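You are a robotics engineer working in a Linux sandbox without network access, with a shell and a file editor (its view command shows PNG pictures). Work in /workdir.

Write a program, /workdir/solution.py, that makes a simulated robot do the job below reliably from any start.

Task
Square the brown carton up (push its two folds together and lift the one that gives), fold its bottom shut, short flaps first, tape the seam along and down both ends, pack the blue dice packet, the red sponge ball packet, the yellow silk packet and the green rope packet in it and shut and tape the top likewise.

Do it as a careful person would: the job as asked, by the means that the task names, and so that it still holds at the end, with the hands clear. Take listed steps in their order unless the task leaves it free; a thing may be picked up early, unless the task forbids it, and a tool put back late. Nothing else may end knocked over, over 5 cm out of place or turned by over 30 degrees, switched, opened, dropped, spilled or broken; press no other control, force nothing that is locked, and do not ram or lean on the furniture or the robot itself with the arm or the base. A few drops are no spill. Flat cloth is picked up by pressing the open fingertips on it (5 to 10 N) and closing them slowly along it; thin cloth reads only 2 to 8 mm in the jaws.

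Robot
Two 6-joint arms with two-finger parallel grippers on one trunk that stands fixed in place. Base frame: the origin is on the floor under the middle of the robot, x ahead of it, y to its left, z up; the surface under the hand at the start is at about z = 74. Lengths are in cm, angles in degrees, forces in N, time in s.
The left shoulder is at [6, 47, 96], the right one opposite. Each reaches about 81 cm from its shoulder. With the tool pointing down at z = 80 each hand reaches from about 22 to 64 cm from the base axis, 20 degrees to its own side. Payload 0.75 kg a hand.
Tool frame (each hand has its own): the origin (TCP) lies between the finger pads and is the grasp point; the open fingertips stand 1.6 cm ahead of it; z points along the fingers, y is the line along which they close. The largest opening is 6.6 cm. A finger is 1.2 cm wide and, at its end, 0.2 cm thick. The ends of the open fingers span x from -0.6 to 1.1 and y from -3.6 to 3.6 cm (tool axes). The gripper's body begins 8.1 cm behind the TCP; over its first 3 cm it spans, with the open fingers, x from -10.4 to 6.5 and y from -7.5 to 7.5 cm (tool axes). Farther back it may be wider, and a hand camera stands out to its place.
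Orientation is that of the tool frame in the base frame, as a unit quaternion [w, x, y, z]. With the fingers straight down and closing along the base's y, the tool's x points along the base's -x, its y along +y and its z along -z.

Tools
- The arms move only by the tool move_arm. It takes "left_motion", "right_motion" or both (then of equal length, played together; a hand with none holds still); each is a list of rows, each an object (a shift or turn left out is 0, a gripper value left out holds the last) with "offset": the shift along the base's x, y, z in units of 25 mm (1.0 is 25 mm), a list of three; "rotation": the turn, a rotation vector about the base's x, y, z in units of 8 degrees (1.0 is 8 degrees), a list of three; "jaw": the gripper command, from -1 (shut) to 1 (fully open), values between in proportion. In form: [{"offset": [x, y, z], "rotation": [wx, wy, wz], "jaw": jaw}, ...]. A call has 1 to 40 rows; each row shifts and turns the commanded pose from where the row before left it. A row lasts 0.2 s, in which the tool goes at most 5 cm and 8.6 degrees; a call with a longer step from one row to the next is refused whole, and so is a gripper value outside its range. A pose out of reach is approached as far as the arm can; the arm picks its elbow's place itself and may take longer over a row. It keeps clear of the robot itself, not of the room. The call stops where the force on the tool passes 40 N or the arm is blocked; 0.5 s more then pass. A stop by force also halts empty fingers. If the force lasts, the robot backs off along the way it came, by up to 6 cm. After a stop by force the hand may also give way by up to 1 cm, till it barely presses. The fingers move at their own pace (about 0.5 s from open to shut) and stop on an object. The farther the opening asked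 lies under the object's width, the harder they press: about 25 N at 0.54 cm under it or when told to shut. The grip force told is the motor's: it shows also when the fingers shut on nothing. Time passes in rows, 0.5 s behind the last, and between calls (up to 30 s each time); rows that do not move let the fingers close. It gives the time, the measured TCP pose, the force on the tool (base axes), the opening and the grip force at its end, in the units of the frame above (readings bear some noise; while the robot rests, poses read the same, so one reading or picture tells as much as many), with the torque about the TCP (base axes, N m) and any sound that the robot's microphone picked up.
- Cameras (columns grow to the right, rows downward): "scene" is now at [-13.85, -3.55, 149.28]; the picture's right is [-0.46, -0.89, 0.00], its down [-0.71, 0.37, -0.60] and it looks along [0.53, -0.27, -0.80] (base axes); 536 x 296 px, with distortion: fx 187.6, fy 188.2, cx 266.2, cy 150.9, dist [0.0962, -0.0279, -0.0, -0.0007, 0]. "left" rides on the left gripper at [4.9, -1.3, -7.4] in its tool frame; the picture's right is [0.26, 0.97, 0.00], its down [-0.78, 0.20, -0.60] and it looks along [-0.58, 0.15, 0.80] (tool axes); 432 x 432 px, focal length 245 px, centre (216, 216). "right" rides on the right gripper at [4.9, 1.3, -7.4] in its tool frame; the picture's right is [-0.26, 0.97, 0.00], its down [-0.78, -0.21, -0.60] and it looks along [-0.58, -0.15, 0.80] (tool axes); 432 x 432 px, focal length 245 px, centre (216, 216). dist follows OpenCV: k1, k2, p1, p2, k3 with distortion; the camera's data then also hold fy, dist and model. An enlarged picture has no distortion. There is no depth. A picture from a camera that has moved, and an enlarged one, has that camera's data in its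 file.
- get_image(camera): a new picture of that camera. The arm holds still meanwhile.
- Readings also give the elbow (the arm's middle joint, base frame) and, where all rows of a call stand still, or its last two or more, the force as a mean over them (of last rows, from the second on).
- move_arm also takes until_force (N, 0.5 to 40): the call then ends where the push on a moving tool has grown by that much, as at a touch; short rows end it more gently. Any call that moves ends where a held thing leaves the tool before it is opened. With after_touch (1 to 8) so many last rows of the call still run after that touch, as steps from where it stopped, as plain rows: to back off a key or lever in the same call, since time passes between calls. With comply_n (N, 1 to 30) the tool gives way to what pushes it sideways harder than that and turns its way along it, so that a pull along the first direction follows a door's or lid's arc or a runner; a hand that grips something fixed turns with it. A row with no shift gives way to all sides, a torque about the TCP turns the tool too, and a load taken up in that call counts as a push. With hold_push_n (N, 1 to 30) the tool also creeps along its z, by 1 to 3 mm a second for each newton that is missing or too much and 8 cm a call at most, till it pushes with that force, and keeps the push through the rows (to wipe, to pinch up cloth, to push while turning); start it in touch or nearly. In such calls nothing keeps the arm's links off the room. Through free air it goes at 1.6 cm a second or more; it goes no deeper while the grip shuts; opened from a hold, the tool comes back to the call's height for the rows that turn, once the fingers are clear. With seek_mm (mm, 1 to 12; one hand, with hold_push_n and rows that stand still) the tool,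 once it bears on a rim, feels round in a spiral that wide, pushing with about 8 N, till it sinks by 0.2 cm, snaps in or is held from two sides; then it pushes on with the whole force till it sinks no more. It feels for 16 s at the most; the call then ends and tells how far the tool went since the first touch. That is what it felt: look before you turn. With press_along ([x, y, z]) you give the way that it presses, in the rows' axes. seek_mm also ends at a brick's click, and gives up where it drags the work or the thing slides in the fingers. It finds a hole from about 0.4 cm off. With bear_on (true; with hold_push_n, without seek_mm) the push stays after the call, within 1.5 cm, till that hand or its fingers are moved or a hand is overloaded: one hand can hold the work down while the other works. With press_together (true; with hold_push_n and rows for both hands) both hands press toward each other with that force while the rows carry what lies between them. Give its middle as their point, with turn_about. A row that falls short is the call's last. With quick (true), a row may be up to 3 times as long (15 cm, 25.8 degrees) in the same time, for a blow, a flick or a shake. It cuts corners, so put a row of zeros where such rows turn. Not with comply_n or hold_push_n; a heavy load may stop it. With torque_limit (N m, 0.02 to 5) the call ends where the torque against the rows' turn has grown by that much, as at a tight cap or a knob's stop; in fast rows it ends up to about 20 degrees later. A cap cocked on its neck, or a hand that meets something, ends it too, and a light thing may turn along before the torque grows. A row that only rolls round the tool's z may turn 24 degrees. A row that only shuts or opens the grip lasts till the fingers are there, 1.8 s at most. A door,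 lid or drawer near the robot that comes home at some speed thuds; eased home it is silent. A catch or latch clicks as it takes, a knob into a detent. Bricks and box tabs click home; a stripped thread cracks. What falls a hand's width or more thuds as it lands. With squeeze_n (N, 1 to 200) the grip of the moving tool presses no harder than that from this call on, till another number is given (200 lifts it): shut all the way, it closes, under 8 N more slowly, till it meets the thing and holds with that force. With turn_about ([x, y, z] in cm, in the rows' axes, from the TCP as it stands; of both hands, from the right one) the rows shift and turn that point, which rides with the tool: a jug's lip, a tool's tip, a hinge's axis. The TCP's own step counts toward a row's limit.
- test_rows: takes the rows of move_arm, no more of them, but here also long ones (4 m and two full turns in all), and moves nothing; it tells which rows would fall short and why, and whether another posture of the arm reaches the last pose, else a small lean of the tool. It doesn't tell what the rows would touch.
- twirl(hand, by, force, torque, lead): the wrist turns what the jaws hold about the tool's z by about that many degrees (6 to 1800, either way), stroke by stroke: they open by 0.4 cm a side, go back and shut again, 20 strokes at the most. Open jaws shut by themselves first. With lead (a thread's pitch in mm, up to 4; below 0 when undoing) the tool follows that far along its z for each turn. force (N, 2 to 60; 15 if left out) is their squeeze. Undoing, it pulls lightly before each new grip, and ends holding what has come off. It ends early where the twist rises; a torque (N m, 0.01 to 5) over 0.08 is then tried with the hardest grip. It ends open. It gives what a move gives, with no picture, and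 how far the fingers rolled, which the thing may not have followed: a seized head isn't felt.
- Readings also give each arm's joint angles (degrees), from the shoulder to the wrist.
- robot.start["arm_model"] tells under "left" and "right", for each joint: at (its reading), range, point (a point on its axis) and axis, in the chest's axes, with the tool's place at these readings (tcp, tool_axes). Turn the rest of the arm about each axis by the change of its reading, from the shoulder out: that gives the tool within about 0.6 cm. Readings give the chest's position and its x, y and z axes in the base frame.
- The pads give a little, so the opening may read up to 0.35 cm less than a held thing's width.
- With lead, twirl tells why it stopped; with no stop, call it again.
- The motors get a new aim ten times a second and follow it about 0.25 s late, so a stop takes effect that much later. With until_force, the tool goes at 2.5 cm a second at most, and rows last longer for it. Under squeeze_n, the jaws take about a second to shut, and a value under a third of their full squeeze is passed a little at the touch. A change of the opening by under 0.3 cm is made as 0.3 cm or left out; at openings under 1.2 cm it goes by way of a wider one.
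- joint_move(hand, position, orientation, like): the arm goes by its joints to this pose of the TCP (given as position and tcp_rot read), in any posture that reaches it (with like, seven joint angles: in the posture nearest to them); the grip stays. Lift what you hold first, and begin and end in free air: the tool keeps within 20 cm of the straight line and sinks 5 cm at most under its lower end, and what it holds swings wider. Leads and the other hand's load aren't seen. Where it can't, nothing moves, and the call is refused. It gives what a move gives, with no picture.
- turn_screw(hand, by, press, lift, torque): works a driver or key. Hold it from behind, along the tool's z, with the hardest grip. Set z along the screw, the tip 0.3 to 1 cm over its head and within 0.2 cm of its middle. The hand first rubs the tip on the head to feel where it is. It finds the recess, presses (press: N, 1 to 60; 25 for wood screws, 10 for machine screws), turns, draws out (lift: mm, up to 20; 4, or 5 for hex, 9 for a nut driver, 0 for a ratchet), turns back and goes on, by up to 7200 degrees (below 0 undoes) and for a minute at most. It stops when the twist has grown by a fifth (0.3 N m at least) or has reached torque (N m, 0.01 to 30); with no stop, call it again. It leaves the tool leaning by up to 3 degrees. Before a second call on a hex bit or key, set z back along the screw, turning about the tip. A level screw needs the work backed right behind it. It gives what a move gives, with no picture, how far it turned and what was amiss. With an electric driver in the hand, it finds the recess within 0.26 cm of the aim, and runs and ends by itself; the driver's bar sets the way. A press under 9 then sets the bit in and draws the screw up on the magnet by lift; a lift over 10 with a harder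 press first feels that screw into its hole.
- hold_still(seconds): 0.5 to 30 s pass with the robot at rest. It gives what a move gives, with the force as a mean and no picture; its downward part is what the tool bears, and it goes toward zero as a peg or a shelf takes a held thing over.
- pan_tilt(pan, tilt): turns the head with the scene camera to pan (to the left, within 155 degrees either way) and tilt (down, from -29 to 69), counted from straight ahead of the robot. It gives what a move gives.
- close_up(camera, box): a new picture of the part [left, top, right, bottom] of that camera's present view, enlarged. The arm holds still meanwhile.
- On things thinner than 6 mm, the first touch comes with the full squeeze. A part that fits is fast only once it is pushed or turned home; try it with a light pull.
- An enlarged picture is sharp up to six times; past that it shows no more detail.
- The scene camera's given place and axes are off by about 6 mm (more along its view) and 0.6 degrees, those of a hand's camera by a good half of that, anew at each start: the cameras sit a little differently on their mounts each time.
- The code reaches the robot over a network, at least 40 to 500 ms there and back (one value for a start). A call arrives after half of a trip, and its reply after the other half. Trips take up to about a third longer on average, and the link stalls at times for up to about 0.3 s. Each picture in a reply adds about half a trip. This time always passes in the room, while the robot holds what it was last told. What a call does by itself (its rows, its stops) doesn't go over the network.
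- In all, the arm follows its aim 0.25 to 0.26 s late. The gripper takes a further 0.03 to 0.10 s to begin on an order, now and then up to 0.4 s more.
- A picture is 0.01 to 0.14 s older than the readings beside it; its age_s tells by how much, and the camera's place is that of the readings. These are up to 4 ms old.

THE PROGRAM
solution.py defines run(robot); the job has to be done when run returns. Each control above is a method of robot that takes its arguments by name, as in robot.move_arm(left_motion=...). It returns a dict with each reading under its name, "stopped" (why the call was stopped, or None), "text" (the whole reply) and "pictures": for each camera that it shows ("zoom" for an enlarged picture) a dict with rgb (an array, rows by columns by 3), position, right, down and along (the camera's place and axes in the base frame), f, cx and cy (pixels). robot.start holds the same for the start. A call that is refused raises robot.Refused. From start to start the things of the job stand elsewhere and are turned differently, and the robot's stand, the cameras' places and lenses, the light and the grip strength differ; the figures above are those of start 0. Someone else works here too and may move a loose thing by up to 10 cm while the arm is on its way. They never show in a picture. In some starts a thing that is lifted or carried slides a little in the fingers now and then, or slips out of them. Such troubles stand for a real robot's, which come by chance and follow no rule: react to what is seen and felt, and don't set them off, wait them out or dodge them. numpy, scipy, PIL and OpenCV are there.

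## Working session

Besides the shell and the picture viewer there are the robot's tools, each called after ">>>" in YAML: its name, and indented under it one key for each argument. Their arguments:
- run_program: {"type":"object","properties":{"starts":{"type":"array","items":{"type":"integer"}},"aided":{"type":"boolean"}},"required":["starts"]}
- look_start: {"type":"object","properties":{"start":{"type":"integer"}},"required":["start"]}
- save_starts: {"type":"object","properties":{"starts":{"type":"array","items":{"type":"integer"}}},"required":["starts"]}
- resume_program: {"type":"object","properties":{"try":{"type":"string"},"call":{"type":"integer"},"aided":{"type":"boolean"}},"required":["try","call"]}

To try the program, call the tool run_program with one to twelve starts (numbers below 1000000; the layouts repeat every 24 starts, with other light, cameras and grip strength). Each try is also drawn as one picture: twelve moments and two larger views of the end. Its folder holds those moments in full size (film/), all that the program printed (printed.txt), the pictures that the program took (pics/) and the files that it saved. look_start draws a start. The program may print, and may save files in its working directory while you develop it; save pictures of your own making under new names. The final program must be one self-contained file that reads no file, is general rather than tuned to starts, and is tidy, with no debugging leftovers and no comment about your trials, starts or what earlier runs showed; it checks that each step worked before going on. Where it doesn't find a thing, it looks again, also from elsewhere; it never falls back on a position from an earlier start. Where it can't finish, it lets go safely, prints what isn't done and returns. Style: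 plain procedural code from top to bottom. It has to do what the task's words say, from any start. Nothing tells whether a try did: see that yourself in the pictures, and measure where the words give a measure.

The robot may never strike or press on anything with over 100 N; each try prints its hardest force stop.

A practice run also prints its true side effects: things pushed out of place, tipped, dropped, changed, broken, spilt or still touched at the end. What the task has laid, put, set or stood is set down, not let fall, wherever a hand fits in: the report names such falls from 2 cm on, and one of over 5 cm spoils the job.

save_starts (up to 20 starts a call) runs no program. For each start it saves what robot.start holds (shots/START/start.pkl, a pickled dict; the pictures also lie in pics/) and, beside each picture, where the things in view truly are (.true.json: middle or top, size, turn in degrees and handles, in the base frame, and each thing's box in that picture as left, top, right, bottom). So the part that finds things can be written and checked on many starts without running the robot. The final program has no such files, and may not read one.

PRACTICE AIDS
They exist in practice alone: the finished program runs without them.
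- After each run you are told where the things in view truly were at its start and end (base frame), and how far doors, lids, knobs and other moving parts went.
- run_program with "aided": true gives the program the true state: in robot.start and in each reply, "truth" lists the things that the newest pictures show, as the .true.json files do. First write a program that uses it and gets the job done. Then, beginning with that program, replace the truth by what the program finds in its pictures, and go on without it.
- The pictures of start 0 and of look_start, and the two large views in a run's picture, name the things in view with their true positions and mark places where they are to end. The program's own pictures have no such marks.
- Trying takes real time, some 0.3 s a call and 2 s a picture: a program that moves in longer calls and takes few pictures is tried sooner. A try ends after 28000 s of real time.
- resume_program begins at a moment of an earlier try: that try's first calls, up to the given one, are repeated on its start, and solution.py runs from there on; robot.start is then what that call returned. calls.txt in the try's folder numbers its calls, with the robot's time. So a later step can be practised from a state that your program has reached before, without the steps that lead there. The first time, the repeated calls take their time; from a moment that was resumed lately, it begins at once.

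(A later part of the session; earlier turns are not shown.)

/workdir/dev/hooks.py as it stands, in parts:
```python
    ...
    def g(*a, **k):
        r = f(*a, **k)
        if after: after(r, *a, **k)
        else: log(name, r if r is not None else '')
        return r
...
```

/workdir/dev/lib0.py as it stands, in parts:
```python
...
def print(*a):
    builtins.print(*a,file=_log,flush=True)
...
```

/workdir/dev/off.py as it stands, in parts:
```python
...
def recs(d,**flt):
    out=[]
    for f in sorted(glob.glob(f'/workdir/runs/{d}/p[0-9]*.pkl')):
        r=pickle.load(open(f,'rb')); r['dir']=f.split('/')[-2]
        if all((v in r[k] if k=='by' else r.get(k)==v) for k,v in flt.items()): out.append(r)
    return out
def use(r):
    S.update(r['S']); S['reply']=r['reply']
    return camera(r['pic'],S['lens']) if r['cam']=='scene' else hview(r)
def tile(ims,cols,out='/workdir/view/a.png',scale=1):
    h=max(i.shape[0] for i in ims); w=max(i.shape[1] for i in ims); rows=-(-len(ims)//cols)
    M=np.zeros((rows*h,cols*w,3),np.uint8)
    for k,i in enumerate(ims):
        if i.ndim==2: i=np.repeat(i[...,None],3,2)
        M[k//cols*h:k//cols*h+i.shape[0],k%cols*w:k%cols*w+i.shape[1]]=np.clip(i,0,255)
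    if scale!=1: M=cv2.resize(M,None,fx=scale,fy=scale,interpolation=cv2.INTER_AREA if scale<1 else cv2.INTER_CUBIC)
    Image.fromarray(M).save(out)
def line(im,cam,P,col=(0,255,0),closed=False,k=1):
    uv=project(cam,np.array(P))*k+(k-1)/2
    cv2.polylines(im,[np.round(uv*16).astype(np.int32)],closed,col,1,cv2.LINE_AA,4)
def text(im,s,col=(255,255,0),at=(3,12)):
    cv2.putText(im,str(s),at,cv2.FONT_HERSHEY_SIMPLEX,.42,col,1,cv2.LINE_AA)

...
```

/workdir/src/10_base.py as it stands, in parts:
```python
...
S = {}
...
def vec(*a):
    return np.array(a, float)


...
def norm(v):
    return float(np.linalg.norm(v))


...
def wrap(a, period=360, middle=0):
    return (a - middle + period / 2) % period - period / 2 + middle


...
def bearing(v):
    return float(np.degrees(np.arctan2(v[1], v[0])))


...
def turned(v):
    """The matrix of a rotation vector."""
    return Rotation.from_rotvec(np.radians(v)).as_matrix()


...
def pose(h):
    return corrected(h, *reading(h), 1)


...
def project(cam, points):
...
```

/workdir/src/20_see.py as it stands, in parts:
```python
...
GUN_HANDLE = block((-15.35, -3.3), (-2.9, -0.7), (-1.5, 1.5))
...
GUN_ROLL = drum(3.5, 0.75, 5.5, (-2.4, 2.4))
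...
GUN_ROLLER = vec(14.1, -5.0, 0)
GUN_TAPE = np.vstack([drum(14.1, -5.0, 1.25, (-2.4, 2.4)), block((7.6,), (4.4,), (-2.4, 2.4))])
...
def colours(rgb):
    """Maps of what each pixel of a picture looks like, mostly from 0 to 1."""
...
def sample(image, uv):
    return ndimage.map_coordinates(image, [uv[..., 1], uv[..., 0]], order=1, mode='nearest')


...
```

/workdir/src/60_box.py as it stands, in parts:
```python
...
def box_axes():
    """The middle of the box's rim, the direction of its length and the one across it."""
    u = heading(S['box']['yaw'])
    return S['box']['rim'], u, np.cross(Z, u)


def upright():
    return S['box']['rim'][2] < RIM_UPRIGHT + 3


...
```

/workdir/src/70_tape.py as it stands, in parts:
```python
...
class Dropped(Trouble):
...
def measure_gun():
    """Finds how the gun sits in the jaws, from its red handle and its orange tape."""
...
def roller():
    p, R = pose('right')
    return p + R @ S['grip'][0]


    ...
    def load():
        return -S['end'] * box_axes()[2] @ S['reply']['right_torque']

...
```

View /workdir/view/a.png

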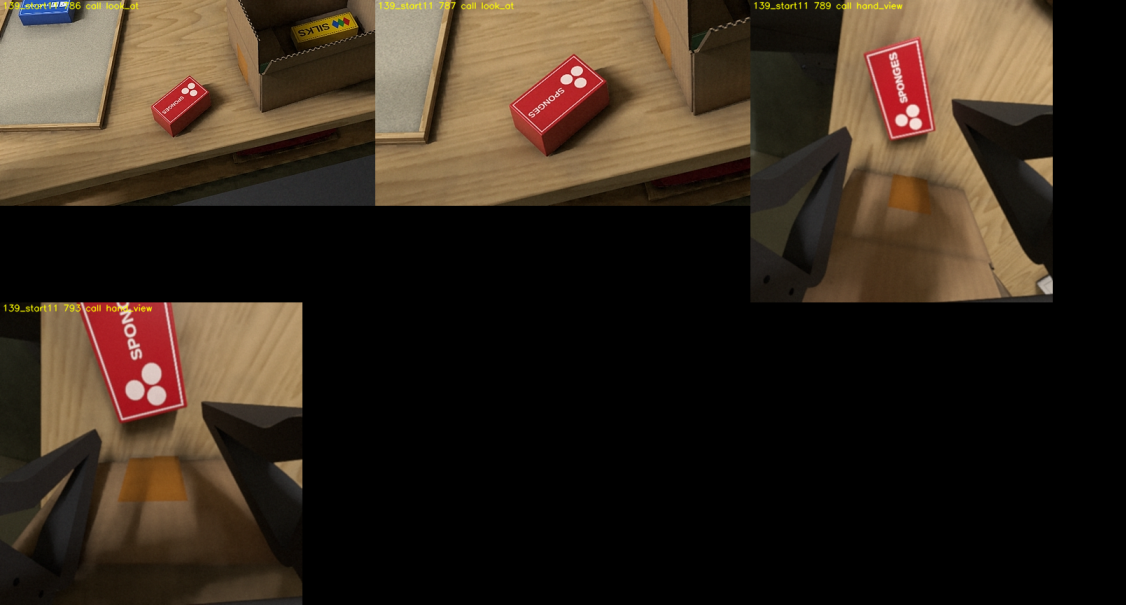

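```bash
cd /workdir && for s in 13 5 9 16; do echo == $s; awk '/ck tape /{f=1} /ck flip/{f=0} f' runs/139_start$s/log.txt | grep -E "wall|taped|seat|>>|STOP" | cut -c1-140 | sed 's/  */ /g'; done | head -90
```

```text
== 13
[365] seat [ 5. 0. 0. -0.9] 71 true tilt 56 est 55.2
[369] seat [ 4.8 2.1 0. -1.4] 97 true tilt 92 est 88.8
[387] wall 1 -6:0.1 -6:0.4 -6:0.5 -6:0.6 -6:0.7 -6:0.8 -6:0.8 -6:0.9 -5:0.9 -4:1.0 -3:0.9 -2:0.9R -2:1.0R -1:0.9 push 3.6
[392] seat [ 5.1 2.9 -0.2 -2.7] 60 true tilt 92 est 90.0
[416] seat [ 4. -0. -0.1 -2.9] 82 true tilt 90 est 88.7
[427] >> heard: snap
[444] taped [82 80 82 81 81 81 80 83 84 80 82 83 85 83 84 84]
[444] is_taped (1, True) True
[448] taped [21 23 25 23 21 22 22 17 16 16 16]
[448] is_taped (1, False) True
[449] taped [ 0 -1 0 0 1 0 0 0 -1 1 1]
[449] is_taped (-1, False) False
[478] seat [60.4 -0.5 0.3 1.6] 91 true tilt 60 est 61.7
[482] seat [59.7 -0.3 0.2 1.3] 57 true tilt 77 est 77.8
[499] >> right row 1 (row 1: joint 5 at its end ; short by 0.4 cm and 0.0 degrees)
[500] >> right row 2 (row 2: joint 5 at its end ; short by 0.8 cm and 1.0 degrees)
[501] >> right row 1 (row 1: joint 5 at its end ; short by 0.4 cm and 0.0 degrees)
[501] wall -1 -6:-0.0 -6:-0.1 -6:-0.1 -6:0.1 -6:0.2 -6:0.5 -6:0.5 -6:0.6 -6:0.9 -5:0.8 -4:0.8 -3:1.0R -2:0.9 -2:1.0 -1:0.9 push 4.3
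[503] >> heard: snap
[519] taped [ 0 4 50 85 85 86 82 43 3 0 0]
[519] is_taped (-1, False) False
[548] seat [61.3 -0.5 0.2 1.3] 88 true tilt 59 est 61.0
[552] seat [61. -0.4 0.2 1.4] 57 true tilt 76 est 77.6
[571] >> right row 2 (row 2: joint 5 at its end ; short by 0.6 cm and 0.0 degrees)
[572] >> right row 1 (row 1: joint 5 at its end ; short by 0.5 cm and 0.0 degrees)
[573] >> right row 1 (row 1: joint 5 at its end ; short by 0.5 cm and 0.0 degrees)
[573] wall -1 -6:-0.1 -6:-0.1 -6:0.1 -6:0.0 -6:0.3 -6:0.2 -6:0.4 -6:0.7 -6:0.7 -6:0.9 -6:1.2 -5:1.2 -4:1.4R -3:1.3R -2:1.3 -2:0.9 -1:1.0 pus
[575] >> heard: snap
[592] taped [ 0 7 57 82 84 85 86 85 83 83 82]
[592] is_taped (-1, False) False
[621] seat [61.7 -0.6 0.3 1.4] 86 true tilt 59 est 61.0
[625] seat [61.3 -0.4 0.1 1.3] 58 true tilt 76 est 77.6
[643] >> right row 2 (row 2: joint 5 at its end ; short by 0.4 cm and 0.0 degrees)
[644] >> right row 1 (row 1: joint 5 at its end ; short by 0.4 cm and 0.0 degrees)
[644] wall -1 -5:0.1 -5:-0.1 -5:-0.1 -5:0.1 -5:0.2 -5:0.5 -5:0.7 -5:0.6 -5:0.9 -4:0.8 -4:1.0 -3:0.9 -2:1.0 -1:1.0 -1:0.9 push 4.1
[663] taped [ 1 5 51 83 85 86 85 84 84 81 81]
[663] is_taped (-1, False) False
[692] seat [60.8 0.5 0.2 1.5] 88 true tilt 59 est 60.5
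[696] seat [60.5 0.6 0.1 1.5] 57 true tilt 76 est 77.7
[716] >> right row 2 (row 2: joint 5 at its end ; short by 0.5 cm and 0.0 degrees)
[717] >> right row 2 (row 2: joint 5 at its end ; short by 0.7 cm and 1.0 degrees)
[717] wall -1 -6:0.1 -6:0.1 -6:-0.0 -6:0.1 -6:0.4 -6:0.5 -6:0.5 -6:0.5 -6:0.9 -6:1.0 -6:1.3 -6:1.2 -5:1.3R -4:1.4R -3:1.5 -2:1.3 -1:1.4 push
[719] >> heard: snap
[735] taped [ 1 7 54 84 85 85 84 83 82 82 82]
[735] is_taped (-1, False) False
== 5
[290] seat [38.5 -0.3 0.1 -1.5] 81 true tilt 90 est 88.2
[294] seat [39.2 -0.4 0. -2.5] 96 true tilt 93 est 88.1
[312] wall 1 -6:-0.0 -6:0.2 -6:0.4 -6:0.5R -6:0.6 -6:0.6 -6:0.7 -6:0.9 -5:1.3 -4:1.2R -3:1.0 -2:0.9R -2:0.9 -1:0.8 push 2.9
[317] seat [41.4 -0. -0.2 -3.3] 75 true tilt 93 est 88.3
[341] seat [41. -0.2 -0.1 -1.8] 79 true tilt 91 est 89.9
[351] >> heard: snap
[369] taped [84 83 78 78 86 84 83 84 81 88 83 84 86 82 89 86]
[369] is_taped (1, True) True
[373] taped [ 37 32 34 31 31 29 40 39 41 41 105]
[373] is_taped (1, False) True
[374] taped [-2 -1 -3 -2 2 3 -2 -1 1 1 -2]
[374] is_taped (-1, False) False
[403] seat [71.6 -0.6 0.3 0.9] 100 true tilt 72 est 73.5
[407] seat [72.3 -0.4 0.2 0.9] 72 true tilt 78 est 80.0
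[428] wall -1 -6:-0.1 -6:-0.1 -6:-0.0 -6:0.1 -6:0.4 -6:0.3 -6:0.6 -6:0.5 -6:0.6 -6:0.8 -6:1.1 -5:1.3R -4:1.4 -3:1.4R -2:1.2 -2:1.0 -1:0.9 pu
[430] >> heard: snap
[433] >> right row 8 (row 8: the arm is stretched; short by 0.4 cm and 0.0 degrees)
[447] taped [ -3 3 10 71 105 106 96 99 88 98 99]
[447] is_taped (-1, False) False
[476] seat [71.6 -0.5 0.2 1. ] 101 true tilt 70 est 71.2
[480] seat [72.1 -0.5 0.1 1.1] 73 true tilt 76 est 77.8
[501] wall -1 -6:0.0 -6:0.1 -6:-0.3 -6:0.1 -6:0.1 -6:0.4 -6:0.6 -6:0.7 -6:0.6 -6:0.9 -6:1.1 -5:1.3 -4:1.5R -3:1.4R -2:1.5 -2:1.4R -1:1.4 pus
[503] >> heard: snap
[520] taped [100 102 112 99 91 110 109 121 109 111 107]
[520] is_taped (-1, False) True
== 9
[284] seat [ 8.3 0.2 -0.6 -0.3] 74 true tilt 59 est 58.0
[288] seat [ 7.9 -0.5 -0.5 -1.1] 105 true tilt 92 est 89.3
[309] wall 1 -6:-0.1 -6:-0.1 -6:0.3 -6:0.4 -6:0.6 -6:0.7 -6:0.8 -6:0.8 -6:0.8 -6:0.8 -6:0.9 -5:0.9 -4:0.9R -3:0.9R -2:1.0 -2:1.0R -1:1.0 pus
[314] seat [ 7.9 -0.4 -0.6 -0.6] 86 true tilt 91 est 89.7
[338] seat [ 7. -0.5 -0.6 -0.3] 80 true tilt 90 est 89.2
[349] >> heard: snap
[366] taped [84 82 79 82 82 80 83 82 81 83 82 81 81 87 83 88]
[366] is_taped (1, True) True
[370] taped [33 30 27 35 27 25 28 31 28 30 36]
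[370] is_taped (1, False) True
[371] taped [ 0 1 -1 -2 0 3 0 0 1 2 2]
[371] is_taped (-1, False) False
[400] seat [56.1 1.2 -0.4 1.1] 97 true tilt 55 est 57.3
[404] seat [56.2 1.4 -0.4 1. ] 64 true tilt 77 est 78.3
[423] >> right row 1 (row 1: joint 5 at its end ; short by 0.5 cm and 0.0 degrees)
[423] wall -1 -6:0.1 -6:0.0 -6:0.1 -6:0.3 -6:0.4 -6:0.5 -6:0.7 -6:0.7 -6:1.0 -5:1.0 -4:1.1R -3:1.1R -2:1.1 -2:1.1 -1:1.2 push 3.4
[425] >> heard: snap
```

```bash
cd /workdir && cat > dev/tp.py <<'E'
import sys
exec(open('/workdir/dev/off.py').read())
ims=[]
for a in sys.argv[1:]:
    d,n=a.split(':'); r=pickle.load(open(glob.glob(f'/workdir/runs/{d}/p{int(n):04d}.pkl')[0],'rb')); cam=use(r); im=cam['rgb'].copy()
    rim,u,w=box_axes()
    if r['cam']=='scene':
        c=project(cam,rim-u*8-Z*1).astype(int); x0=max(0,c[0]-110); y0=max(0,c[1]-100)
        im=cv2.resize(im,None,fx=2,fy=2,interpolation=cv2.INTER_CUBIC)
        for k in (3.2,-3.2): line(im,cam,[rim-u*11.4-Z*1+w*k,rim-u*11.4-Z*4.7+w*k],k=2)
        im=im[2*y0:2*y0+360,2*x0:2*x0+400].copy()
    else:
        for k in (4.8,1,-1,-4.8): line(im,cam,[rim+u*11.4-Z*1+w*k,rim+u*11.4-Z*(6 if upright() else 4.7)+w*k])
    text(im,a); ims.append(im)
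tile(ims,3)
E
grep -h -A1 "taped \[" runs/139_start16/log.txt | grep -v "^--" | cut -c1-90 | sed 's/  */ /g' | paste - - | head; python3 dev/tp.py 139_start13:519 139_start13:735 139_start5:447 139_start5:520 139_start9:442 139_start16:502
```

```text
[423] taped [85 84 83 84 83 83 83 83 83 82 83 82 82 85 86 85]	[423] is_taped (1, True) True
[427] taped [31 27 26 25 23 26 28 30 30 33 34]	[427] is_taped (1, False) True
[428] taped [0 1 2 1 0 0 0 0 0 1 1]	[428] is_taped (-1, False) False
[502] taped [102 97 96 100 97 91 93 93 93 91 89]	[502] is_taped (-1, False) True
[1028] taped [84 84 81 82 83 83 81 82 83 83 83 85 85 84 83 85]	[1028] is_taped (1, True) True
[1033] taped [ 20 20 23 26 29 32 36 35 36 38 38 35 60 131 137]	[1033] is_taped (1, False) True
[1034] taped [-1 0 1 1 0 1 1 -1 0 3 30 70 73 74 79]	[1034] is_taped (-1, False) False
[1106] taped [86 83 85 81 82 82 79 78 75 76 72 73 74 73 73]	[1106] is_taped (-1, False) TrueTraceback (most recent call last):
  File "/workdir/dev/tp.py", line 5, in <module>
    d,n=a.split(':'); r=pickle.load(open(glob.glob(f'/workdir/runs/{d}/p{int(n):04d}.pkl')[0],'rb')); cam=use(r); im=cam['rgb'].copy()
                                         ~~~~~~~~~~~~~~~~~~~~~~~~~~~~~~~~~~~~~~~~~~~~~~~~~^^^
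IndexError: list index out of range
```

View /workdir/view/a.png

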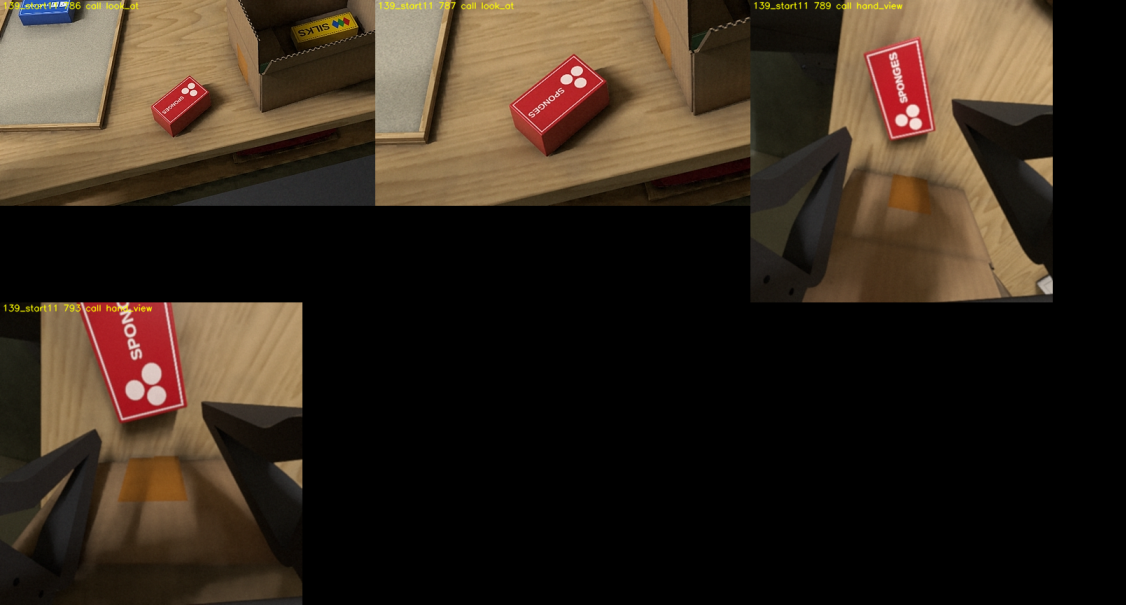

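```bash
cd /workdir && grep -h -B1 "is_taped (-1" runs/139_start{6,9,11,12,14}/log.txt | grep "taped \[" | cut -c1-90 | sed 's/  */ /g'; n=$(grep "is_taped (-1" runs/139_start9/log.txt | sed -n 2p | tr -d '[' | cut -d']' -f1); python3 dev/tp.py 139_start13:519 139_start13:735 139_start5:447 139_start5:520 139_start9:$n 139_start16:502
```

```text
[519] taped [-1 -1 -4 0 3 1 -2 -1 1 1 1]
[590] taped [-4 3 4 4 -1 4 2 0 57 93 93]
[662] taped [ -1 -2 0 1 3 0 2 38 91 100 85]
[735] taped [107 106 94 98 91 90 92 94 92 89 89]
[1261] taped [-1 1 3 4 3 0 4 3 4 40 79 85 80 82 78]
[1332] taped [85 77 80 84 87 78 74 76 35 22 69 83 75 78 80]
[1405] taped [78 81 80 79 79 77 76 75 77 72 75 77 75 70 74]
[371] taped [ 0 1 -1 -2 0 3 0 0 1 2 2]
[441] taped [ 5 3 1 3 42 77 82 83 83 80 81]
[512] taped [91 89 87 83 78 80 85 82 78 79 81]
[1040] taped [ 3 -1 0 -1 1 0 1 1 1 1 5 35 74 81 76]
[1111] taped [79 81 75 78 74 75 75 79 78 74 71 76 81 80 77]
[373] taped [-1 1 1 0 1 2 2 2 1 0 -1]
[444] taped [ 3 1 20 84 89 89 93 93 90 91 93]
[517] taped [-2 0 18 80 94 90 91 95 97 91 91]
[588] taped [99 92 85 88 92 86 86 90 89 94 90]
[430] taped [ 0 4 1 1 0 -1 3 -1 0 0 -1]
[500] taped [94 93 94 93 91 88 94 86 55 8 4]
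[572] taped [104 96 93 96 98 94 91 88 91 91 94]
[561] taped [ 0 2 0 2 1 0 1 0 -1 0 0]
[633] taped [107 109 105 104 104 104 99 102 101 101 100]
```

View /workdir/view/a.png

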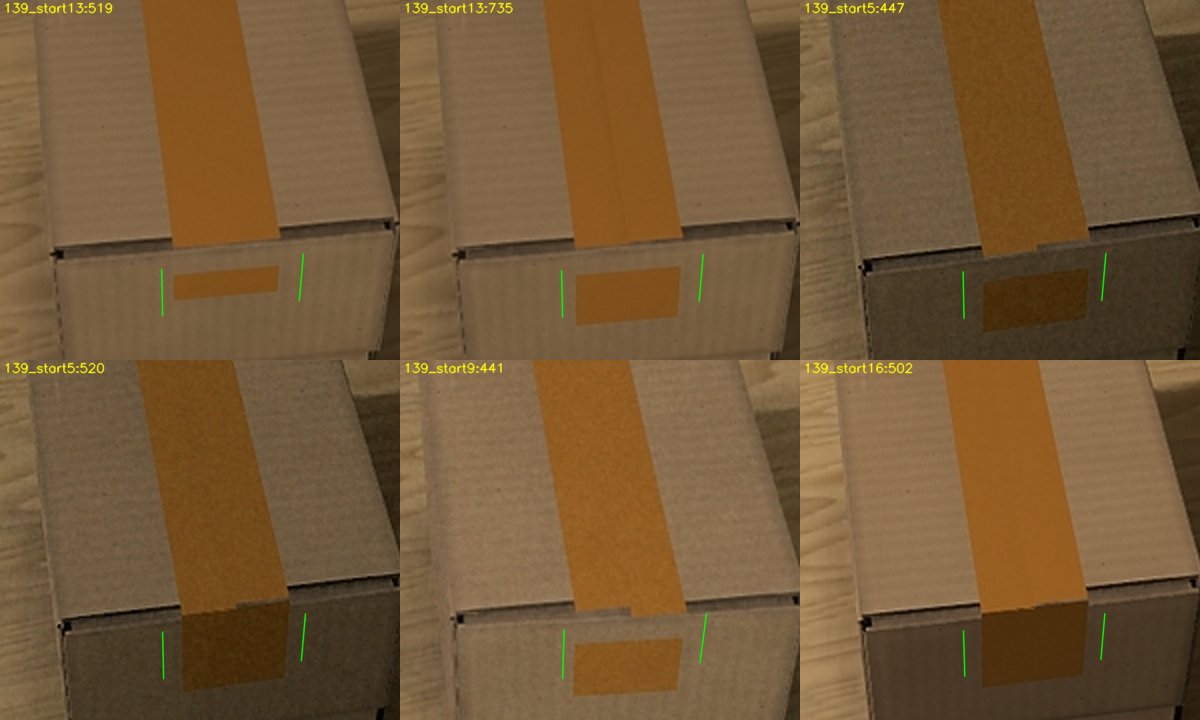

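```bash
cd /workdir && cat > dev/re.py <<'E'
import sys
exec(open('/workdir/dev/off.py').read())
def gun_axes(g):
    G = pose('right')[1] @ S['grip'][1]; dd = vec(*g['centre']) - vec(*g['handles'][0])
    def res(x):
        A = turned(x) @ G
        return np.r_[(A @ vec(9.3, 1.8, 0) - dd) / 0.05, (np.degrees(np.arccos(abs(A[2, 2]))) - min(g['tilt'], 180 - g['tilt'])) / 0.4, wrap(bearing(A[:, 0]) - g['yaw']) * norm(A[:2, 0]) / 0.1]
    return turned(least_squares(res, np.zeros(3)).x) @ G, vec(*g['centre'])
for s in sys.argv[2:]:
    R=[r for r in recs(f'{sys.argv[1]}_start{s}') if 'measure_gun' in r['by'] and 'roll_up_end' in r['by']]
    for r in R[1::2]:
        cam=use(r); look_at=lambda *a:cam; measure_gun()
        A,c=gun_axes(r['T']['red tape gun']); rim,u,w=box_axes(); B=np.column_stack([u*S['end'],w,Z])
        print(s,r['n'],S['end'],'up' if upright() else '  ','est',(roller()-rim)@B,'true-est',(c+A@GUN_ROLLER-roller())@B,'seat',S['seat'].round(1),'q',np.round(r['reply']['right_joint angles'])[[1,3,4,5,6]], 'rim',rim[:2].round(1))
E
mv dev/re.py dev/rerr.py; python3 dev/rerr.py 139 5 6 8 9 11 12 13 16 | sed 's/  */ /g'
```

```text
(no output)
```

```bash
cd /workdir && sed -i "s/ and 'roll_up_end' in r\['by'\]\]/]/; s/for r in R\[1::2\]:/for r in [r for r in R if use(r) and abs((roller()-S['box']['rim'])@box_axes()[2])<5 and abs((roller()-S['box']['rim'])@box_axes()[1])>13.5]:/" dev/rerr.py; python3 dev/rerr.py 139 5 6 8 9 11 12 13 16 | sed 's/  */ /g'
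```

```text
5 294 1 est [15.99 -0.33 -1.29] true-est [-1.27 0.68 1.28] seat [39.2 -0.4 0. -2.5] q [ 34. 46. 45. 79. -66.] rim [ 39.2 -16.7]
5 407 -1 est [15.61 -0.9 -1.99] true-est [0.45 0.41 0.71] seat [72.3 -0.4 0.2 0.9] q [ -2. 74. -6. 115. -14.] rim [ 39.7 -16.8]
5 480 -1 est [15.5 0.51 -1.28] true-est [0.51 0.66 0.93] seat [72.1 -0.5 0.1 1.1] q [ -2. 74. -6. 114. -14.] rim [ 39.7 -16.7]
6 439 1 est [15.48 -0.46 -1.38] true-est [-0.92 0.04 1.17] seat [ 3.2 -0.2 0.2 -2. ] q [ 29. 78. 94. 68. -105.] rim [ 39.6 -15.6]
6 552 -1 est [15.5 -0.43 -2.17] true-est [0.49 0.31 0.76] seat [60.9 -0.3 0.1 1.4] q [ 6. 68. -4. 123. -10.] rim [ 39.7 -15.7]
6 623 -1 est [13.76 -0.04 -1.38] true-est [0.31 0.63 0.81] seat [60.9 -0.2 0.2 1.1] q [ 7. 65. -6. 124. -8.] rim [ 39.7 -15.7]
6 695 -1 est [14.07 -1.88 -1.53] true-est [0.57 0.12 0.62] seat [70.5 -0.3 0.2 1.5] q [ -2. 74. -4. 115. -9.] rim [ 39.7 -15.6]
6 1179 1 up est [14.89 -1.33 -0.96] true-est [-0.42 -0.2 0.62] seat [ 3.7 0.4 0.2 -0.7] q [ 32. 87. 98. 68. -122.] rim [ 41.5 -15.9]
6 1294 -1 up est [15.33 -0.25 -2.26] true-est [0.47 0.2 0.81] seat [62.1 -0.3 0.3 1.3] q [ 10. 76. -0. 112. -16.] rim [ 41.7 -16.2]
6 1365 -1 up est [15.3 0.39 -2.16] true-est [0.53 0.1 0.73] seat [60.8 -0.4 0.2 1.5] q [ 10. 75. -0. 113. -16.] rim [ 41.7 -16.2]
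8 340 1 est [15.99 -0.3 -1.1 ] true-est [-1.12 0.61 0.69] seat [45.2 -0. -0.4 -2.5] q [ 39. 36. 41. 85. -61.] rim [ 39.5 -16.7]
8 454 -1 est [15.58 -0.46 -2.34] true-est [0.79 0.42 0.65] seat [71.2 -1.2 -0.3 1.8] q [ -2. 75. -3. 114. -15.] rim [ 39.8 -16.4]
8 938 1 up est [15.08 -0.79 -0.76] true-est [-0.9 0.16 0.18] seat [47.2 0.4 -0.3 -1.3] q [ 28. 68. 39. 63. -72.] rim [ 40.9 -16.2]
8 1051 1 up est [15.2 -0.6 -0.78] true-est [-0.89 0.2 0.13] seat [46.4 0.3 -0.4 -1.2] q [ 29. 65. 40. 64. -72.] rim [ 41.3 -16.3]
8 1125 1 up est [15.19 0.01 -0.7 ] true-est [-0.81 0.23 0.21] seat [47.9 0.2 -0.5 -1.2] q [ 30. 64. 38. 64. -69.] rim [ 41.2 -16.3]
8 1200 1 up est [15.14 -1.38 -0.49] true-est [-0.8 -0. 0.11] seat [43.3 0.5 -0.4 -1.2] q [ 27. 70. 45. 62. -77.] rim [ 41.2 -16.3]
8 1273 1 up est [15.08 -0.37 -0.25] true-est [-0.91 -0.1 0.15] seat [45.9 0.4 -0.5 -1.3] q [ 28. 66. 41. 63. -73.] rim [ 41.2 -16.3]
9 288 1 est [15.51 -0.83 -1.94] true-est [-0.08 -0.05 0.46] seat [ 7.9 -0.5 -0.5 -1.1] q [ 28. 79. 86. 70. -98.] rim [ 40.1 -21.2]
9 404 -1 est [15.53 -0.59 -2.33] true-est [-0.12 0.15 0.34] seat [56.2 1.4 -0.4 1. ] q [ 0. 81. -6. 120. -10.] rim [ 40.3 -20.8]
9 474 -1 est [14.34 -0.03 -1.63] true-est [0.13 0.6 0.39] seat [61.1 1.1 -0.6 1.4] q [ -1. 80. -6. 117. -9.] rim [ 40.3 -20.7]
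9 956 1 up est [15.09 -0.95 -1.51] true-est [-0.07 0.23 0.02] seat [14.8 -0.1 -0.5 -0.9] q [ 34. 77. 81. 68. -105.] rim [ 41.9 -20.2]
9 1073 -1 up est [15.46 -0.25 -2.04] true-est [-0.08 0.17 0.2 ] seat [60.4 1.3 -0.4 1.1] q [ 8. 83. -5. 112. -19.] rim [ 41.9 -20.3]
11 293 1 est [15.54 -0.18 -1.09] true-est [-1.56 0.33 0.8 ] seat [34.7 -0.2 -0.4 -2.4] q [ 40. 39. 53. 80. -67.] rim [ 42.1 -16.9]
11 406 -1 est [15.66 -0.94 -2.41] true-est [0.83 0.12 0.63] seat [63.6 -0.2 -0.3 0.7] q [ 5. 70. -5. 123. -20.] rim [ 42.2 -16.7]
11 477 -1 est [13.61 -0.59 -1.48] true-est [0.97 1.67 0.92] seat [66.2 -0.3 -0.3 1.7] q [ 3. 70. -5. 120. -17.] rim [ 42.2 -16.6]
11 550 -1 est [15.28 -0.72 -0.77] true-est [1.11 0.23 0.4 ] seat [66.6 0. -0.4 1.6] q [ 1. 72. -4. 120. -21.] rim [ 42.2 -16.7]
12 351 1 est [15.98 -0.3 0.23] true-est [-0.45 0.87 0.4 ] seat [48. -1.5 1.5 -2.2] q [ 38. 29. 39. 89. -49.] rim [ 39.1 -16.7]
12 463 -1 est [15.94 -2.23 -2.86] true-est [-1.08 0.88 1.1 ] seat [65.7 -0.8 0.3 -0.1] q [ 3. 70. -6. 120. -9.] rim [ 39.6 -16.6]
12 533 -1 est [15.84 0.4 -1.92] true-est [-0.79 0.94 1.16] seat [69.1 -0.5 0.2 0.4] q [ -1. 74. -4. 113. -9.] rim [ 39.6 -16.8]
13 369 1 est [15.54 -0.51 1.3 ] true-est [-0.13 0.47 -1.52] seat [ 4.8 2.1 0. -1.4] q [ 29. 76. 92. 67. -101.] rim [ 39.5 -16.6]
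13 482 -1 est [15.62 -0.29 -2.02] true-est [-0.22 0.48 0.61] seat [59.7 -0.3 0.2 1.3] q [ 5. 69. -4. 122. -10.] rim [ 39.6 -16.7]
13 552 -1 est [13.98 -0.29 -1.69] true-est [-0.25 1.16 0.82] seat [61. -0.4 0.2 1.4] q [ 4. 70. -6. 121. -10.] rim [ 39.7 -16.7]
13 696 -1 est [14.3 -0.73 -1.64] true-est [-0.32 1.14 0.8 ] seat [60.5 0.6 0.1 1.5] q [ 3. 72. -5. 119. -11.] rim [ 39.7 -16.6]
16 347 1 est [15.77 -0.51 0.98] true-est [-0.98 0.96 -1.48] seat [ 4.9 2.2 -0.1 -1.5] q [ 29. 77. 91. 70. -98.] rim [ 39. -16.6]
16 461 -1 est [15.32 -0.76 -2.48] true-est [-0.28 0.22 -0.1 ] seat [84.8 -1.3 1.5 2.1] q [ 4. 66. -2. 113. -6.] rim [ 39.1 -16.4]
16 952 1 up est [15.17 -0.96 -1.04] true-est [-0.8 0.22 0.49] seat [ 6.2 0.3 -0.1 -1.1] q [ 28. 93. 99. 63. -118.] rim [ 40.2 -15.8]
16 1067 -1 up est [15.1 -0.47 -1.75] true-est [0.6 0.03 0.61] seat [62.4 -0.3 0.2 1.4] q [ 12. 72. -0. 114. -7.] rim [ 40.4 -15.9]
```

```bash
cd /workdir && awk '/ck tape2 /{f=1} f' runs/139_start8/log.txt | grep -E "wall|taped \[|>>|STOP" | cut -c1-150 | sed 's/  */ /g'; for s in 10 15; do echo == $s; awk '/ck tape /{f=1} f' runs/139_start$s/log.txt | cut -c1-170 | sed 's/  */ /g'|head -32; done; n=$(grep "is_taped (1, False" runs/139_start8/log.txt | tr -d '[' | cut -d']' -f1 | tr '\n' ' '); echo $n; ls runs/139_start8/p1[0-3]*.pkl | sed 's/.*\/p//; s/.pkl//' | tr '\n' ' '
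```

```text
[952] >> heard: snap, rip
[956] wall 1 -6:-0.1 -6:0.2 -6:0.3 -6:0.8R -6:0.5 -6:0.8 -6:0.8 -6:1.1 -5:1.5 -4:1.5RS -3:1.3R -2:1.1 -2:1.0R -1:0.7 push 2.0
[996] >> heard: snap
[1013] taped [82 83 81 83 83 83 83 83 83 82 83 81 83 82 84 83]
[1018] taped [ 1 1 5 5 6 13 14 22 23 32 35 40 37 41 85]
[1066] >> heard: snap, rip
[1070] wall 1 -6:-0.2 -6:-0.0 -6:0.1 -6:0.3 -6:0.5R -6:0.7 -6:0.7 -6:0.7 -6:0.9 -5:1.5 -4:1.4RS -3:1.2R -2:1.2 -2:0.9R -1:0.8 push 2.7
[1072] >> heard: snap
[1092] taped [ 3 1 4 10 12 17 16 18 25 31 31 34 47 42 124]
[1141] >> heard: snap, rip
[1145] wall 1 -6:-0.3 -6:0.4 -6:0.3 -6:0.5 -6:0.6R -6:0.8 -6:0.8 -6:0.7 -6:0.9 -6:1.1 -5:1.3 -4:1.3RS -3:1.4R -2:1.5 -2:1.4R -1:1.2 push 3.8
[1147] >> heard: snap
[1167] taped [ 5 -1 8 5 19 16 24 32 31 31 35 34 40 88 131]
[1213] >> heard: snap, rip
[1218] wall 1 -5:-0.2 -5:0.3 -5:0.3 -5:0.4 -5:0.6R -5:0.7 -5:0.8 -5:0.9 -4:1.3RS -4:1.0 -3:1.2R -2:1.1 -1:1.1R -1:0.9 push 2.5
[1220] >> heard: snap
[1240] taped [ 3 4 5 15 16 18 23 25 34 31 38 27 111 126 129]
[1289] >> heard: snap, rip
[1292] wall 1 -6:-0.2 -6:0.2 -6:0.3 -6:0.4 -6:0.6R -6:0.7 -6:0.7 -6:0.8 -6:1.2 -6:1.2R -5:1.6 -4:1.3RS -3:1.3R -2:1.1 -1:1.3R push 3.5
[1294] >> heard: snap
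[1314] taped [ 2 8 7 11 19 20 23 26 31 29 31 114 119 132 129]
== 10
[299] #### ck tape t=529.7
[300] box [ 41.5 -16.7 91.6] -8 fit 0.52 err [-0.9 -0.3] -1 skew -2/-2 [90 90 92 94] [90 91 90 90]
[302] score 0.67 0
[302] gun [ 56. -57.6 76.9] 9 err [-1.2 0.1] -1
[306] gun near [ 56.3 -58. 76.9] 11 err [-0.9 -0.3] 1
[318] seat [ 4.5 2.9 -0.1 -1.8] 72 true tilt 55 est 54.5
[322] seat [ 4.5 4.2 -0.2 -2.7] 82 true tilt 92 est 88.5
[341] wall 1 -6:0.4 -6:0.6 -6:0.7 -6:0.8 -6:0.8 -6:0.8 -6:0.8 -6:0.8 -6:0.9 -5:0.9 -4:1.0 -3:0.9 -2:0.9 -2:0.9 -1:1.0R push 4.1
[346] seat [ 6.2 3.7 -0.6 -4. ] 52 true tilt 94 est 88.7
[358] >> heard: snap
[370] seat [ 8.5 1.1 -0.5 -5.4] 55 true tilt 94 est 89.0
[391] box [ 46.6 -10.6 91.6] -2 fit 0.23 err [16.3 11.2] 27 skew -2/-4 [90 90 90 90] [90 90 90 90] TILT 84
[392] box [ 46.5 -10.6 91.6] -2 fit 0.28 err [16.2 11.2] 27 skew -1/-4 [90 90 90 90] [90 90 90 90] TILT 84
[394] box [ 46.5 -10.7 91.6] -1 fit 0.23 err [16.2 11.1] 28 skew -2/-4 [90 90 89 90] [90 90 90 90] TILT 84
[395] box [ 46.5 -10.6 91.6] -2 fit 0.27 err [16.2 11.2] 27 skew -1/-4 [90 90 90 90] [90 90 90 90] TILT 84
[395] TROUBLE I cannot find the box as it should stand now
== 15
[314] #### ck tape t=573.4
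[315] box [ 39.6 -16.9 91.6] -8 fit 0.48 err [0.1 0.1] 0 skew -4/-2 [90 90 90 88] [91 94 90 90]
[317] score 0.71 0
[317] gun [ 48.6 -47.6 76.9] 16 err [0.3 0.6] 0
[321] gun near [ 49.4 -47.7 76.9] 17 err [1.1 0.5] 1
[333] seat [36.7 -0.1 -0.1 -1.5] 68 true tilt 88 est 86.5
[334] STOP row 8 (right hand): the held thing left the tool; the commanded pose is now the call move
[334] >> heard: thud
[340] score 0.26 90
[340] gun !! FACE 90 [ 66.4 -15.6 76.9] 233 err [-0.2 1.1] -1
[348] score 0.26 90
[348] gun !! FACE 90 [ 66.4 -15.6 76.9] 233 err [-0.2 1.1] -1
[356] score 0.26 90
[356] gun !! FACE 90 [ 66.4 -15.6 76.9] 233 err [-0.2 1.1] -1
[364] score 0.26 90
[364] gun !! FACE 90 [ 66.4 -15.6 76.9] 233 err [-0.2 1.1] -1
[372] score 0.26 90
[372] gun !! FACE 90 [ 66.4 -15.6 76.9] 233 err [-0.2 1.1] -1
[380] score 0.27 90
[380] gun !! FACE 90 [ 66.4 -15.6 76.9] 233 err [-0.2 1.1] -1
[386] TROUBLE I cannot lay the fallen tape gun back
420 1018 1092 1167 1240 1314
1012 1013 1015 1029 1030 1031 1035 1041 1047 1051 1087 1089 1103 1104 1105 1109 1115 1121 1125 1162 1164 1178 1179 1180 1184 1190 1196 1200 1235 1237 1251 1252 1253 1257 1263 1269 1273 1309 1311 
```

```bash
cd /workdir && python3 dev/tp.py 139_start8:1015 139_start8:1311 139_start10:346 139_start10:370 139_start15:333 139_start15:340 2>&1 | tail -3; cat > dev/pp.py <<'E'
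import sys
exec(open('/workdir/dev/off.py').read())
ims=[]
for a in sys.argv[1:]:
    d,n=a.split(':'); r=pickle.load(open(glob.glob(f'/workdir/runs/{d}/p{int(n):04d}.pkl')[0],'rb')); cam=use(r); im=cam['rgb'].copy()
    if r['cam']=='right' and 'is_taped' in r['by']:
        rim,u,w=box_axes()
        for k in (4.8,-4.8): line(im,cam,[rim+u*11.4-Z*1+w*k,rim+u*11.4-Z*(6 if upright() else 4.7)+w*k])
    text(im,a); ims.append(im)
tile(ims,2 if len(ims)<5 else 3,scale=1 if len(ims)<5 else 0.8)
E
python3 dev/pp.py 139_start8:1015 139_start8:1311 139_start10:346 139_start10:370 139_start15:333 139_start15:340
```

```text
>  - Layout of the output array img is incompatible with cv::Mat
>  - Expected Ptr<cv::UMat> for argument 'img'
```

View /workdir/view/a.png

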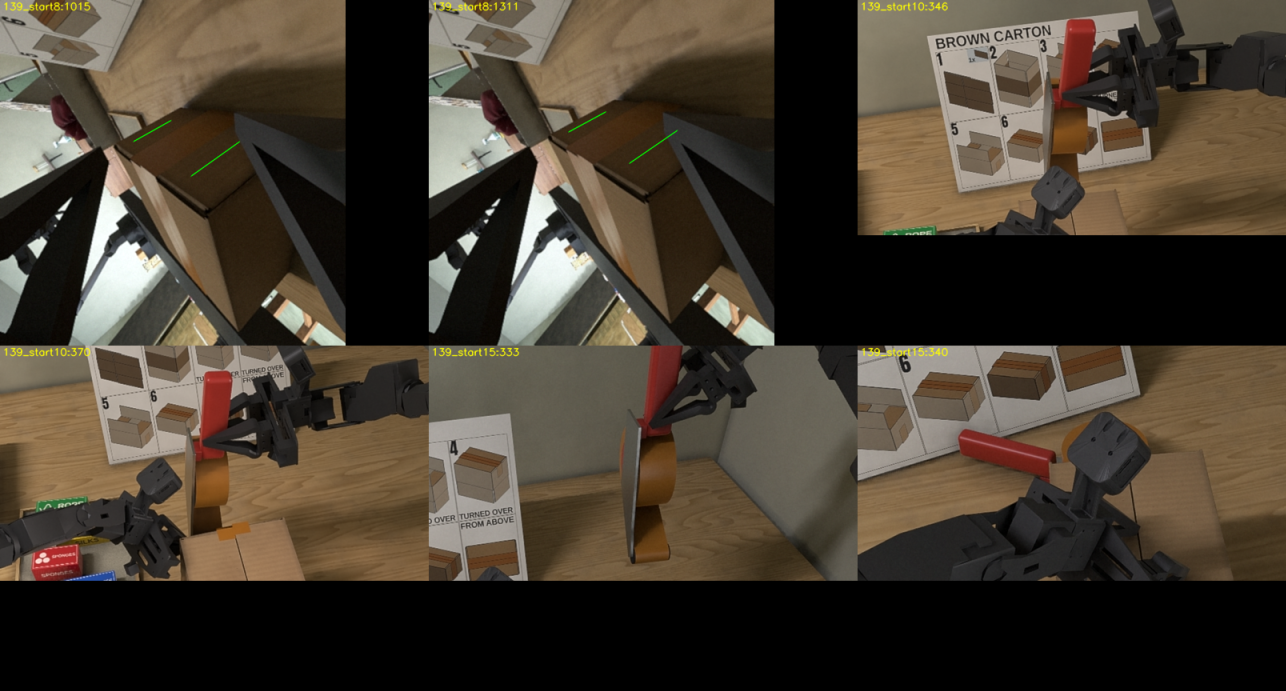

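```bash
cd /workdir && cat > dev/fe.py <<'E'
import sys
exec(open('/workdir/dev/off.py').read())
ims=[]
for d in sys.argv[1:]:
  for r in [r for r in recs(d) if r['cam']=='right' and 'is_taped' in r['by']][:3]:
    cam=use(r); rim,u,w=box_axes(); m=colours(cam['rgb'])
    a,z=np.meshgrid(np.arange(9,-9,-0.1),np.arange(3,-12,-0.1))
    uv=project(cam,rim+u*11.4+a[...,None]*w+z[...,None]*Z).astype(np.float32)
    im=cv2.remap(cam['rgb'],uv[...,0],uv[...,1],cv2.INTER_LINEAR).astype(float); im=np.clip(im*140/np.percentile(im[40:90,50:130],90),0,255).astype(np.uint8).copy()
    v=cv2.remap(m['r']-m['b'],uv[...,0],uv[...,1],cv2.INTER_LINEAR); v=np.repeat(np.clip((v-np.percentile(v[40:90,30:150],20))*400+60,0,255)[...,None],3,2).astype(np.uint8).copy()
    for k in (im,v):
        for x in (42,138): cv2.line(k,(x,40),(x,90 if upright() else 77),(0,255,0))
        cv2.line(k,(0,30),(15,30),(0,255,255))
    text(im,f"{r['dir'][9:]}:{r['n']}"); ims.append(np.vstack([im,v]))
tile(ims,7)
E
python3 dev/fe.py 139_start8 139_start6 139_start9 139_start16 139_start13 139_start5 139_start11 139_start12 139_start14
```

```text
(no output)
```

View /workdir/view/a.png

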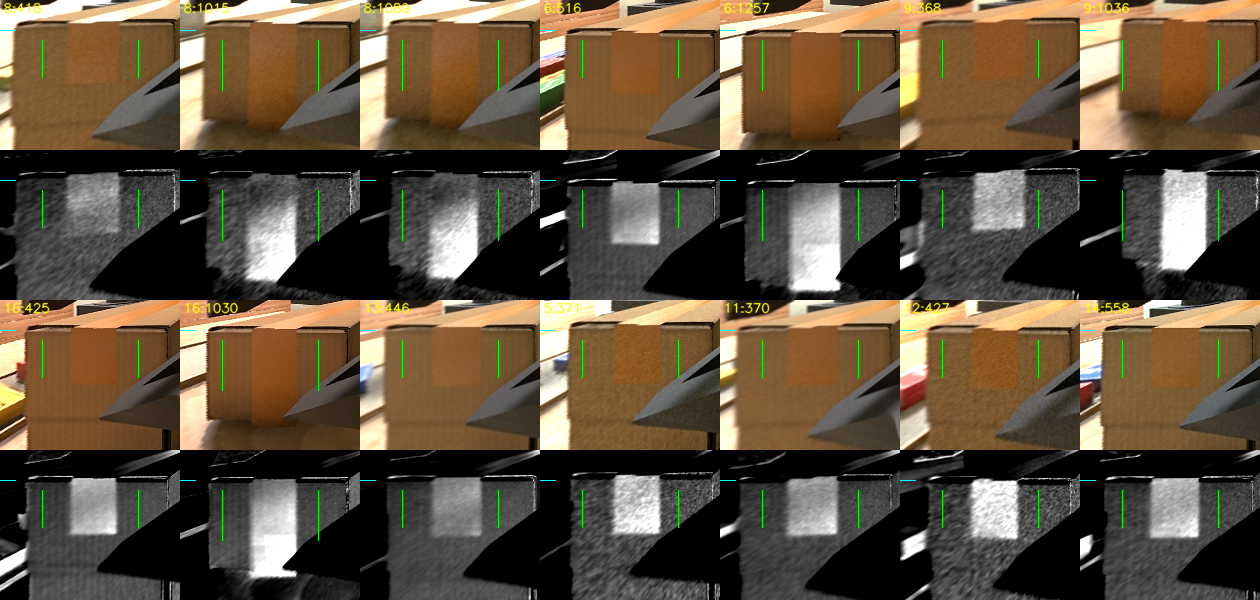

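```bash
cd /workdir && cat > dev/fe2.py <<'E'
import sys
exec(open('/workdir/dev/off.py').read())
np.set_printoptions(precision=0)
for d in sys.argv[1:]:
  for r in [r for r in recs(d) if r['cam']=='right' and 'is_taped' in r['by']][:3]:
    cam=use(r); rim,u,w=box_axes(); m=colours(cam['rgb'])
    a,z=np.meshgrid(np.arange(7,-7,-0.1),np.arange(0,-9,-0.1))
    uv=project(cam,rim+u*11.4+a[...,None]*w+z[...,None]*Z)
    L=[sample(m[k],uv) for k in ('light','r','b')]
    g=(L[1]-L[2])[10:35].mean(0)
    c=max(range(50,91),key=lambda c:g[c-21:c-9].mean()-g[c-39:c-27].mean()+g[c+9:c+21].mean()-g[c+27:c+39].mean())
    out=[]
    for l in L:
        dd=l[:,c-21:c-9].mean(1)-l[:,c-39:c-27].mean(1)
        out.append(np.round(100*dd.reshape(9,10).mean(1)).astype(int))
    print(r['dir'][9:],r['n'],'up' if upright() else '  ',c,*out)
E
python3 dev/fe2.py 139_start8 139_start6 139_start9 139_start16 139_start13 139_start5 139_start11 139_start12 139_start14 139_start2 '125_*' '12[1-4]_*' | sed 's/  */ /g'
```

```text
8 418 73 [ 6 3 1 4 7 2 -1 -1 0] [12 12 13 10 9 3 -1 1 1] [ -7 -10 -11 -4 1 -1 -2 -1 1]
8 1015 up 76 [15 15 12 8 8 5 6 8 12] [ 7 7 7 9 11 10 9 9 10] [ 6 8 2 -5 -10 -19 -19 -20 -26]
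8 1089 up 77 [13 15 12 10 9 4 7 10 16] [ 8 6 7 9 11 12 10 11 12] [ 6 7 3 -5 -12 -23 -24 -22 -27]
6 516 75 [-5 2 6 6 6 5 0 -3 -1] [17 13 11 11 11 12 5 1 0] [-19 -9 -3 -2 -7 -14 -6 -1 -1]
6 1257 up 77 [41 11 8 6 5 6 6 5 7] [ 8 10 11 11 12 12 12 12 11] [ -1 -1 -8 -14 -18 -19 -20 -21 -20]
9 368 80 [ 0 1 2 1 0 -1 0 -1 0] [15 13 12 13 13 1 0 0 -1] [-18 -15 -11 -14 -15 -2 1 0 2]
9 1036 up 85 [ 2 0 -1 0 -1 2 2 5 20] [14 15 15 17 16 15 15 15 18] [-20 -22 -26 -29 -35 -37 -37 -36 -34]
16 425 74 [-3 1 2 2 2 -2 -3 -1 -1] [17 14 12 12 13 6 1 0 0] [-23 -12 -9 -10 -15 -9 0 0 0]
16 1030 up 75 [3 7 4 4 5 4 4 3 8] [14 11 12 13 12 13 12 12 14] [ -9 -5 -12 -17 -21 -24 -26 -27 -34]
13 446 76 [ 8 3 1 4 6 2 -2 -2 -3] [13 12 12 11 11 6 0 1 0] [-8 -6 -9 -5 -2 -3 0 0 0]
5 371 77 [ 2 -2 1 -1 1 -1 0 -2 1] [16 15 14 14 15 5 -2 0 -1] [-19 -19 -18 -23 -24 -10 0 -1 1]
11 370 74 [ 2 3 2 2 2 -1 -2 -1 -1] [15 12 12 12 13 8 0 0 1] [-18 -8 -8 -10 -13 -10 0 -1 -1]
12 427 75 [-10 -2 -2 1 1 3 -4 -1 -2] [19 14 14 13 13 11 0 -1 1] [-39 -31 -29 -27 -24 -14 -3 1 1]
14 558 75 [-3 1 1 2 0 -3 -2 0 0] [18 15 13 12 14 11 0 0 0] [-26 -15 -12 -11 -15 -16 0 1 2]
2 400 78 [10 9 7 5 2 0 0 -1 0] [13 11 11 11 14 14 1 0 -1] [-12 -2 -2 -9 -15 -19 -3 0 -1]
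0 376 76 [-3 -2 1 0 0 -1 -2 -1 0] [19 11 0 0 -1 0 0 0 -1] [-31 -15 2 1 1 1 0 0 0]
0 449 77 [-4 0 0 1 0 0 -2 -2 0] [19 15 14 13 13 11 0 0 -1] [-30 -19 -18 -14 -15 -12 -1 -1 0]
1 366 72 [11 13 11 9 8 -1 -2 -2 -3] [9 6 7 9 8 1 0 1 1] [ -7 -5 -8 -11 -9 -3 -2 0 -2]
7 466 69 [23 9 7 8 8 7 2 -1 -2] [11 12 11 10 10 10 7 1 0] [-10 -11 -6 -4 -4 -8 -9 1 0]
7 1195 up 68 [42 5 0 1 0 -1 -4 -3 2] [ 9 17 15 14 13 15 16 17 15] [-14 -32 -24 -19 -17 -21 -32 -43 -36]
```

```bash
cd /workdir && cat > dev/mg.py <<'E'
import sys
exec(open('/workdir/dev/off.py').read())
ims=[]
for a in sys.argv[1:]:
    d,n=a.split(':'); r=pickle.load(open(glob.glob(f'/workdir/runs/{d}/p{int(n):04d}.pkl')[0],'rb')); cam=use(r); im=cam['rgb'].copy()
    look_at=lambda *a:cam; s0=S['seat'].copy(); measure_gun(); p,R=pose('right'); ro,G=S['grip']
    for solid in (GUN_HANDLE,GUN_ROLL,GUN_TAPE):
        uv=project(cam,p+(ro+(solid-GUN_ROLLER)@G.T)@R.T); cv2.polylines(im,[cv2.convexHull(np.round(uv*16).astype(np.int32))],True,(0,255,0),1,cv2.LINE_AA,4)
    text(im,a+str(S['seat'].round(1))); ims.append(im[:,:]); print(a,s0,S['seat'])
tile(ims,2)
E
python3 dev/mg.py 139_start10:318 139_start10:322 139_start13:369 139_start6:439
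```

```text
139_start10:318 [48.  0.  0.  0.] [ 4.54  2.91 -0.15 -1.77]
139_start10:322 [ 4.54  2.91 -0.15 -1.77] [ 4.53  4.17 -0.23 -2.66]
139_start13:369 [ 5.    0.01  0.01 -0.87] [ 4.77  2.12  0.01 -1.43]
139_start6:439 [ 3.33  0.24  0.21 -0.78] [ 3.18 -0.16  0.16 -2.02]
```

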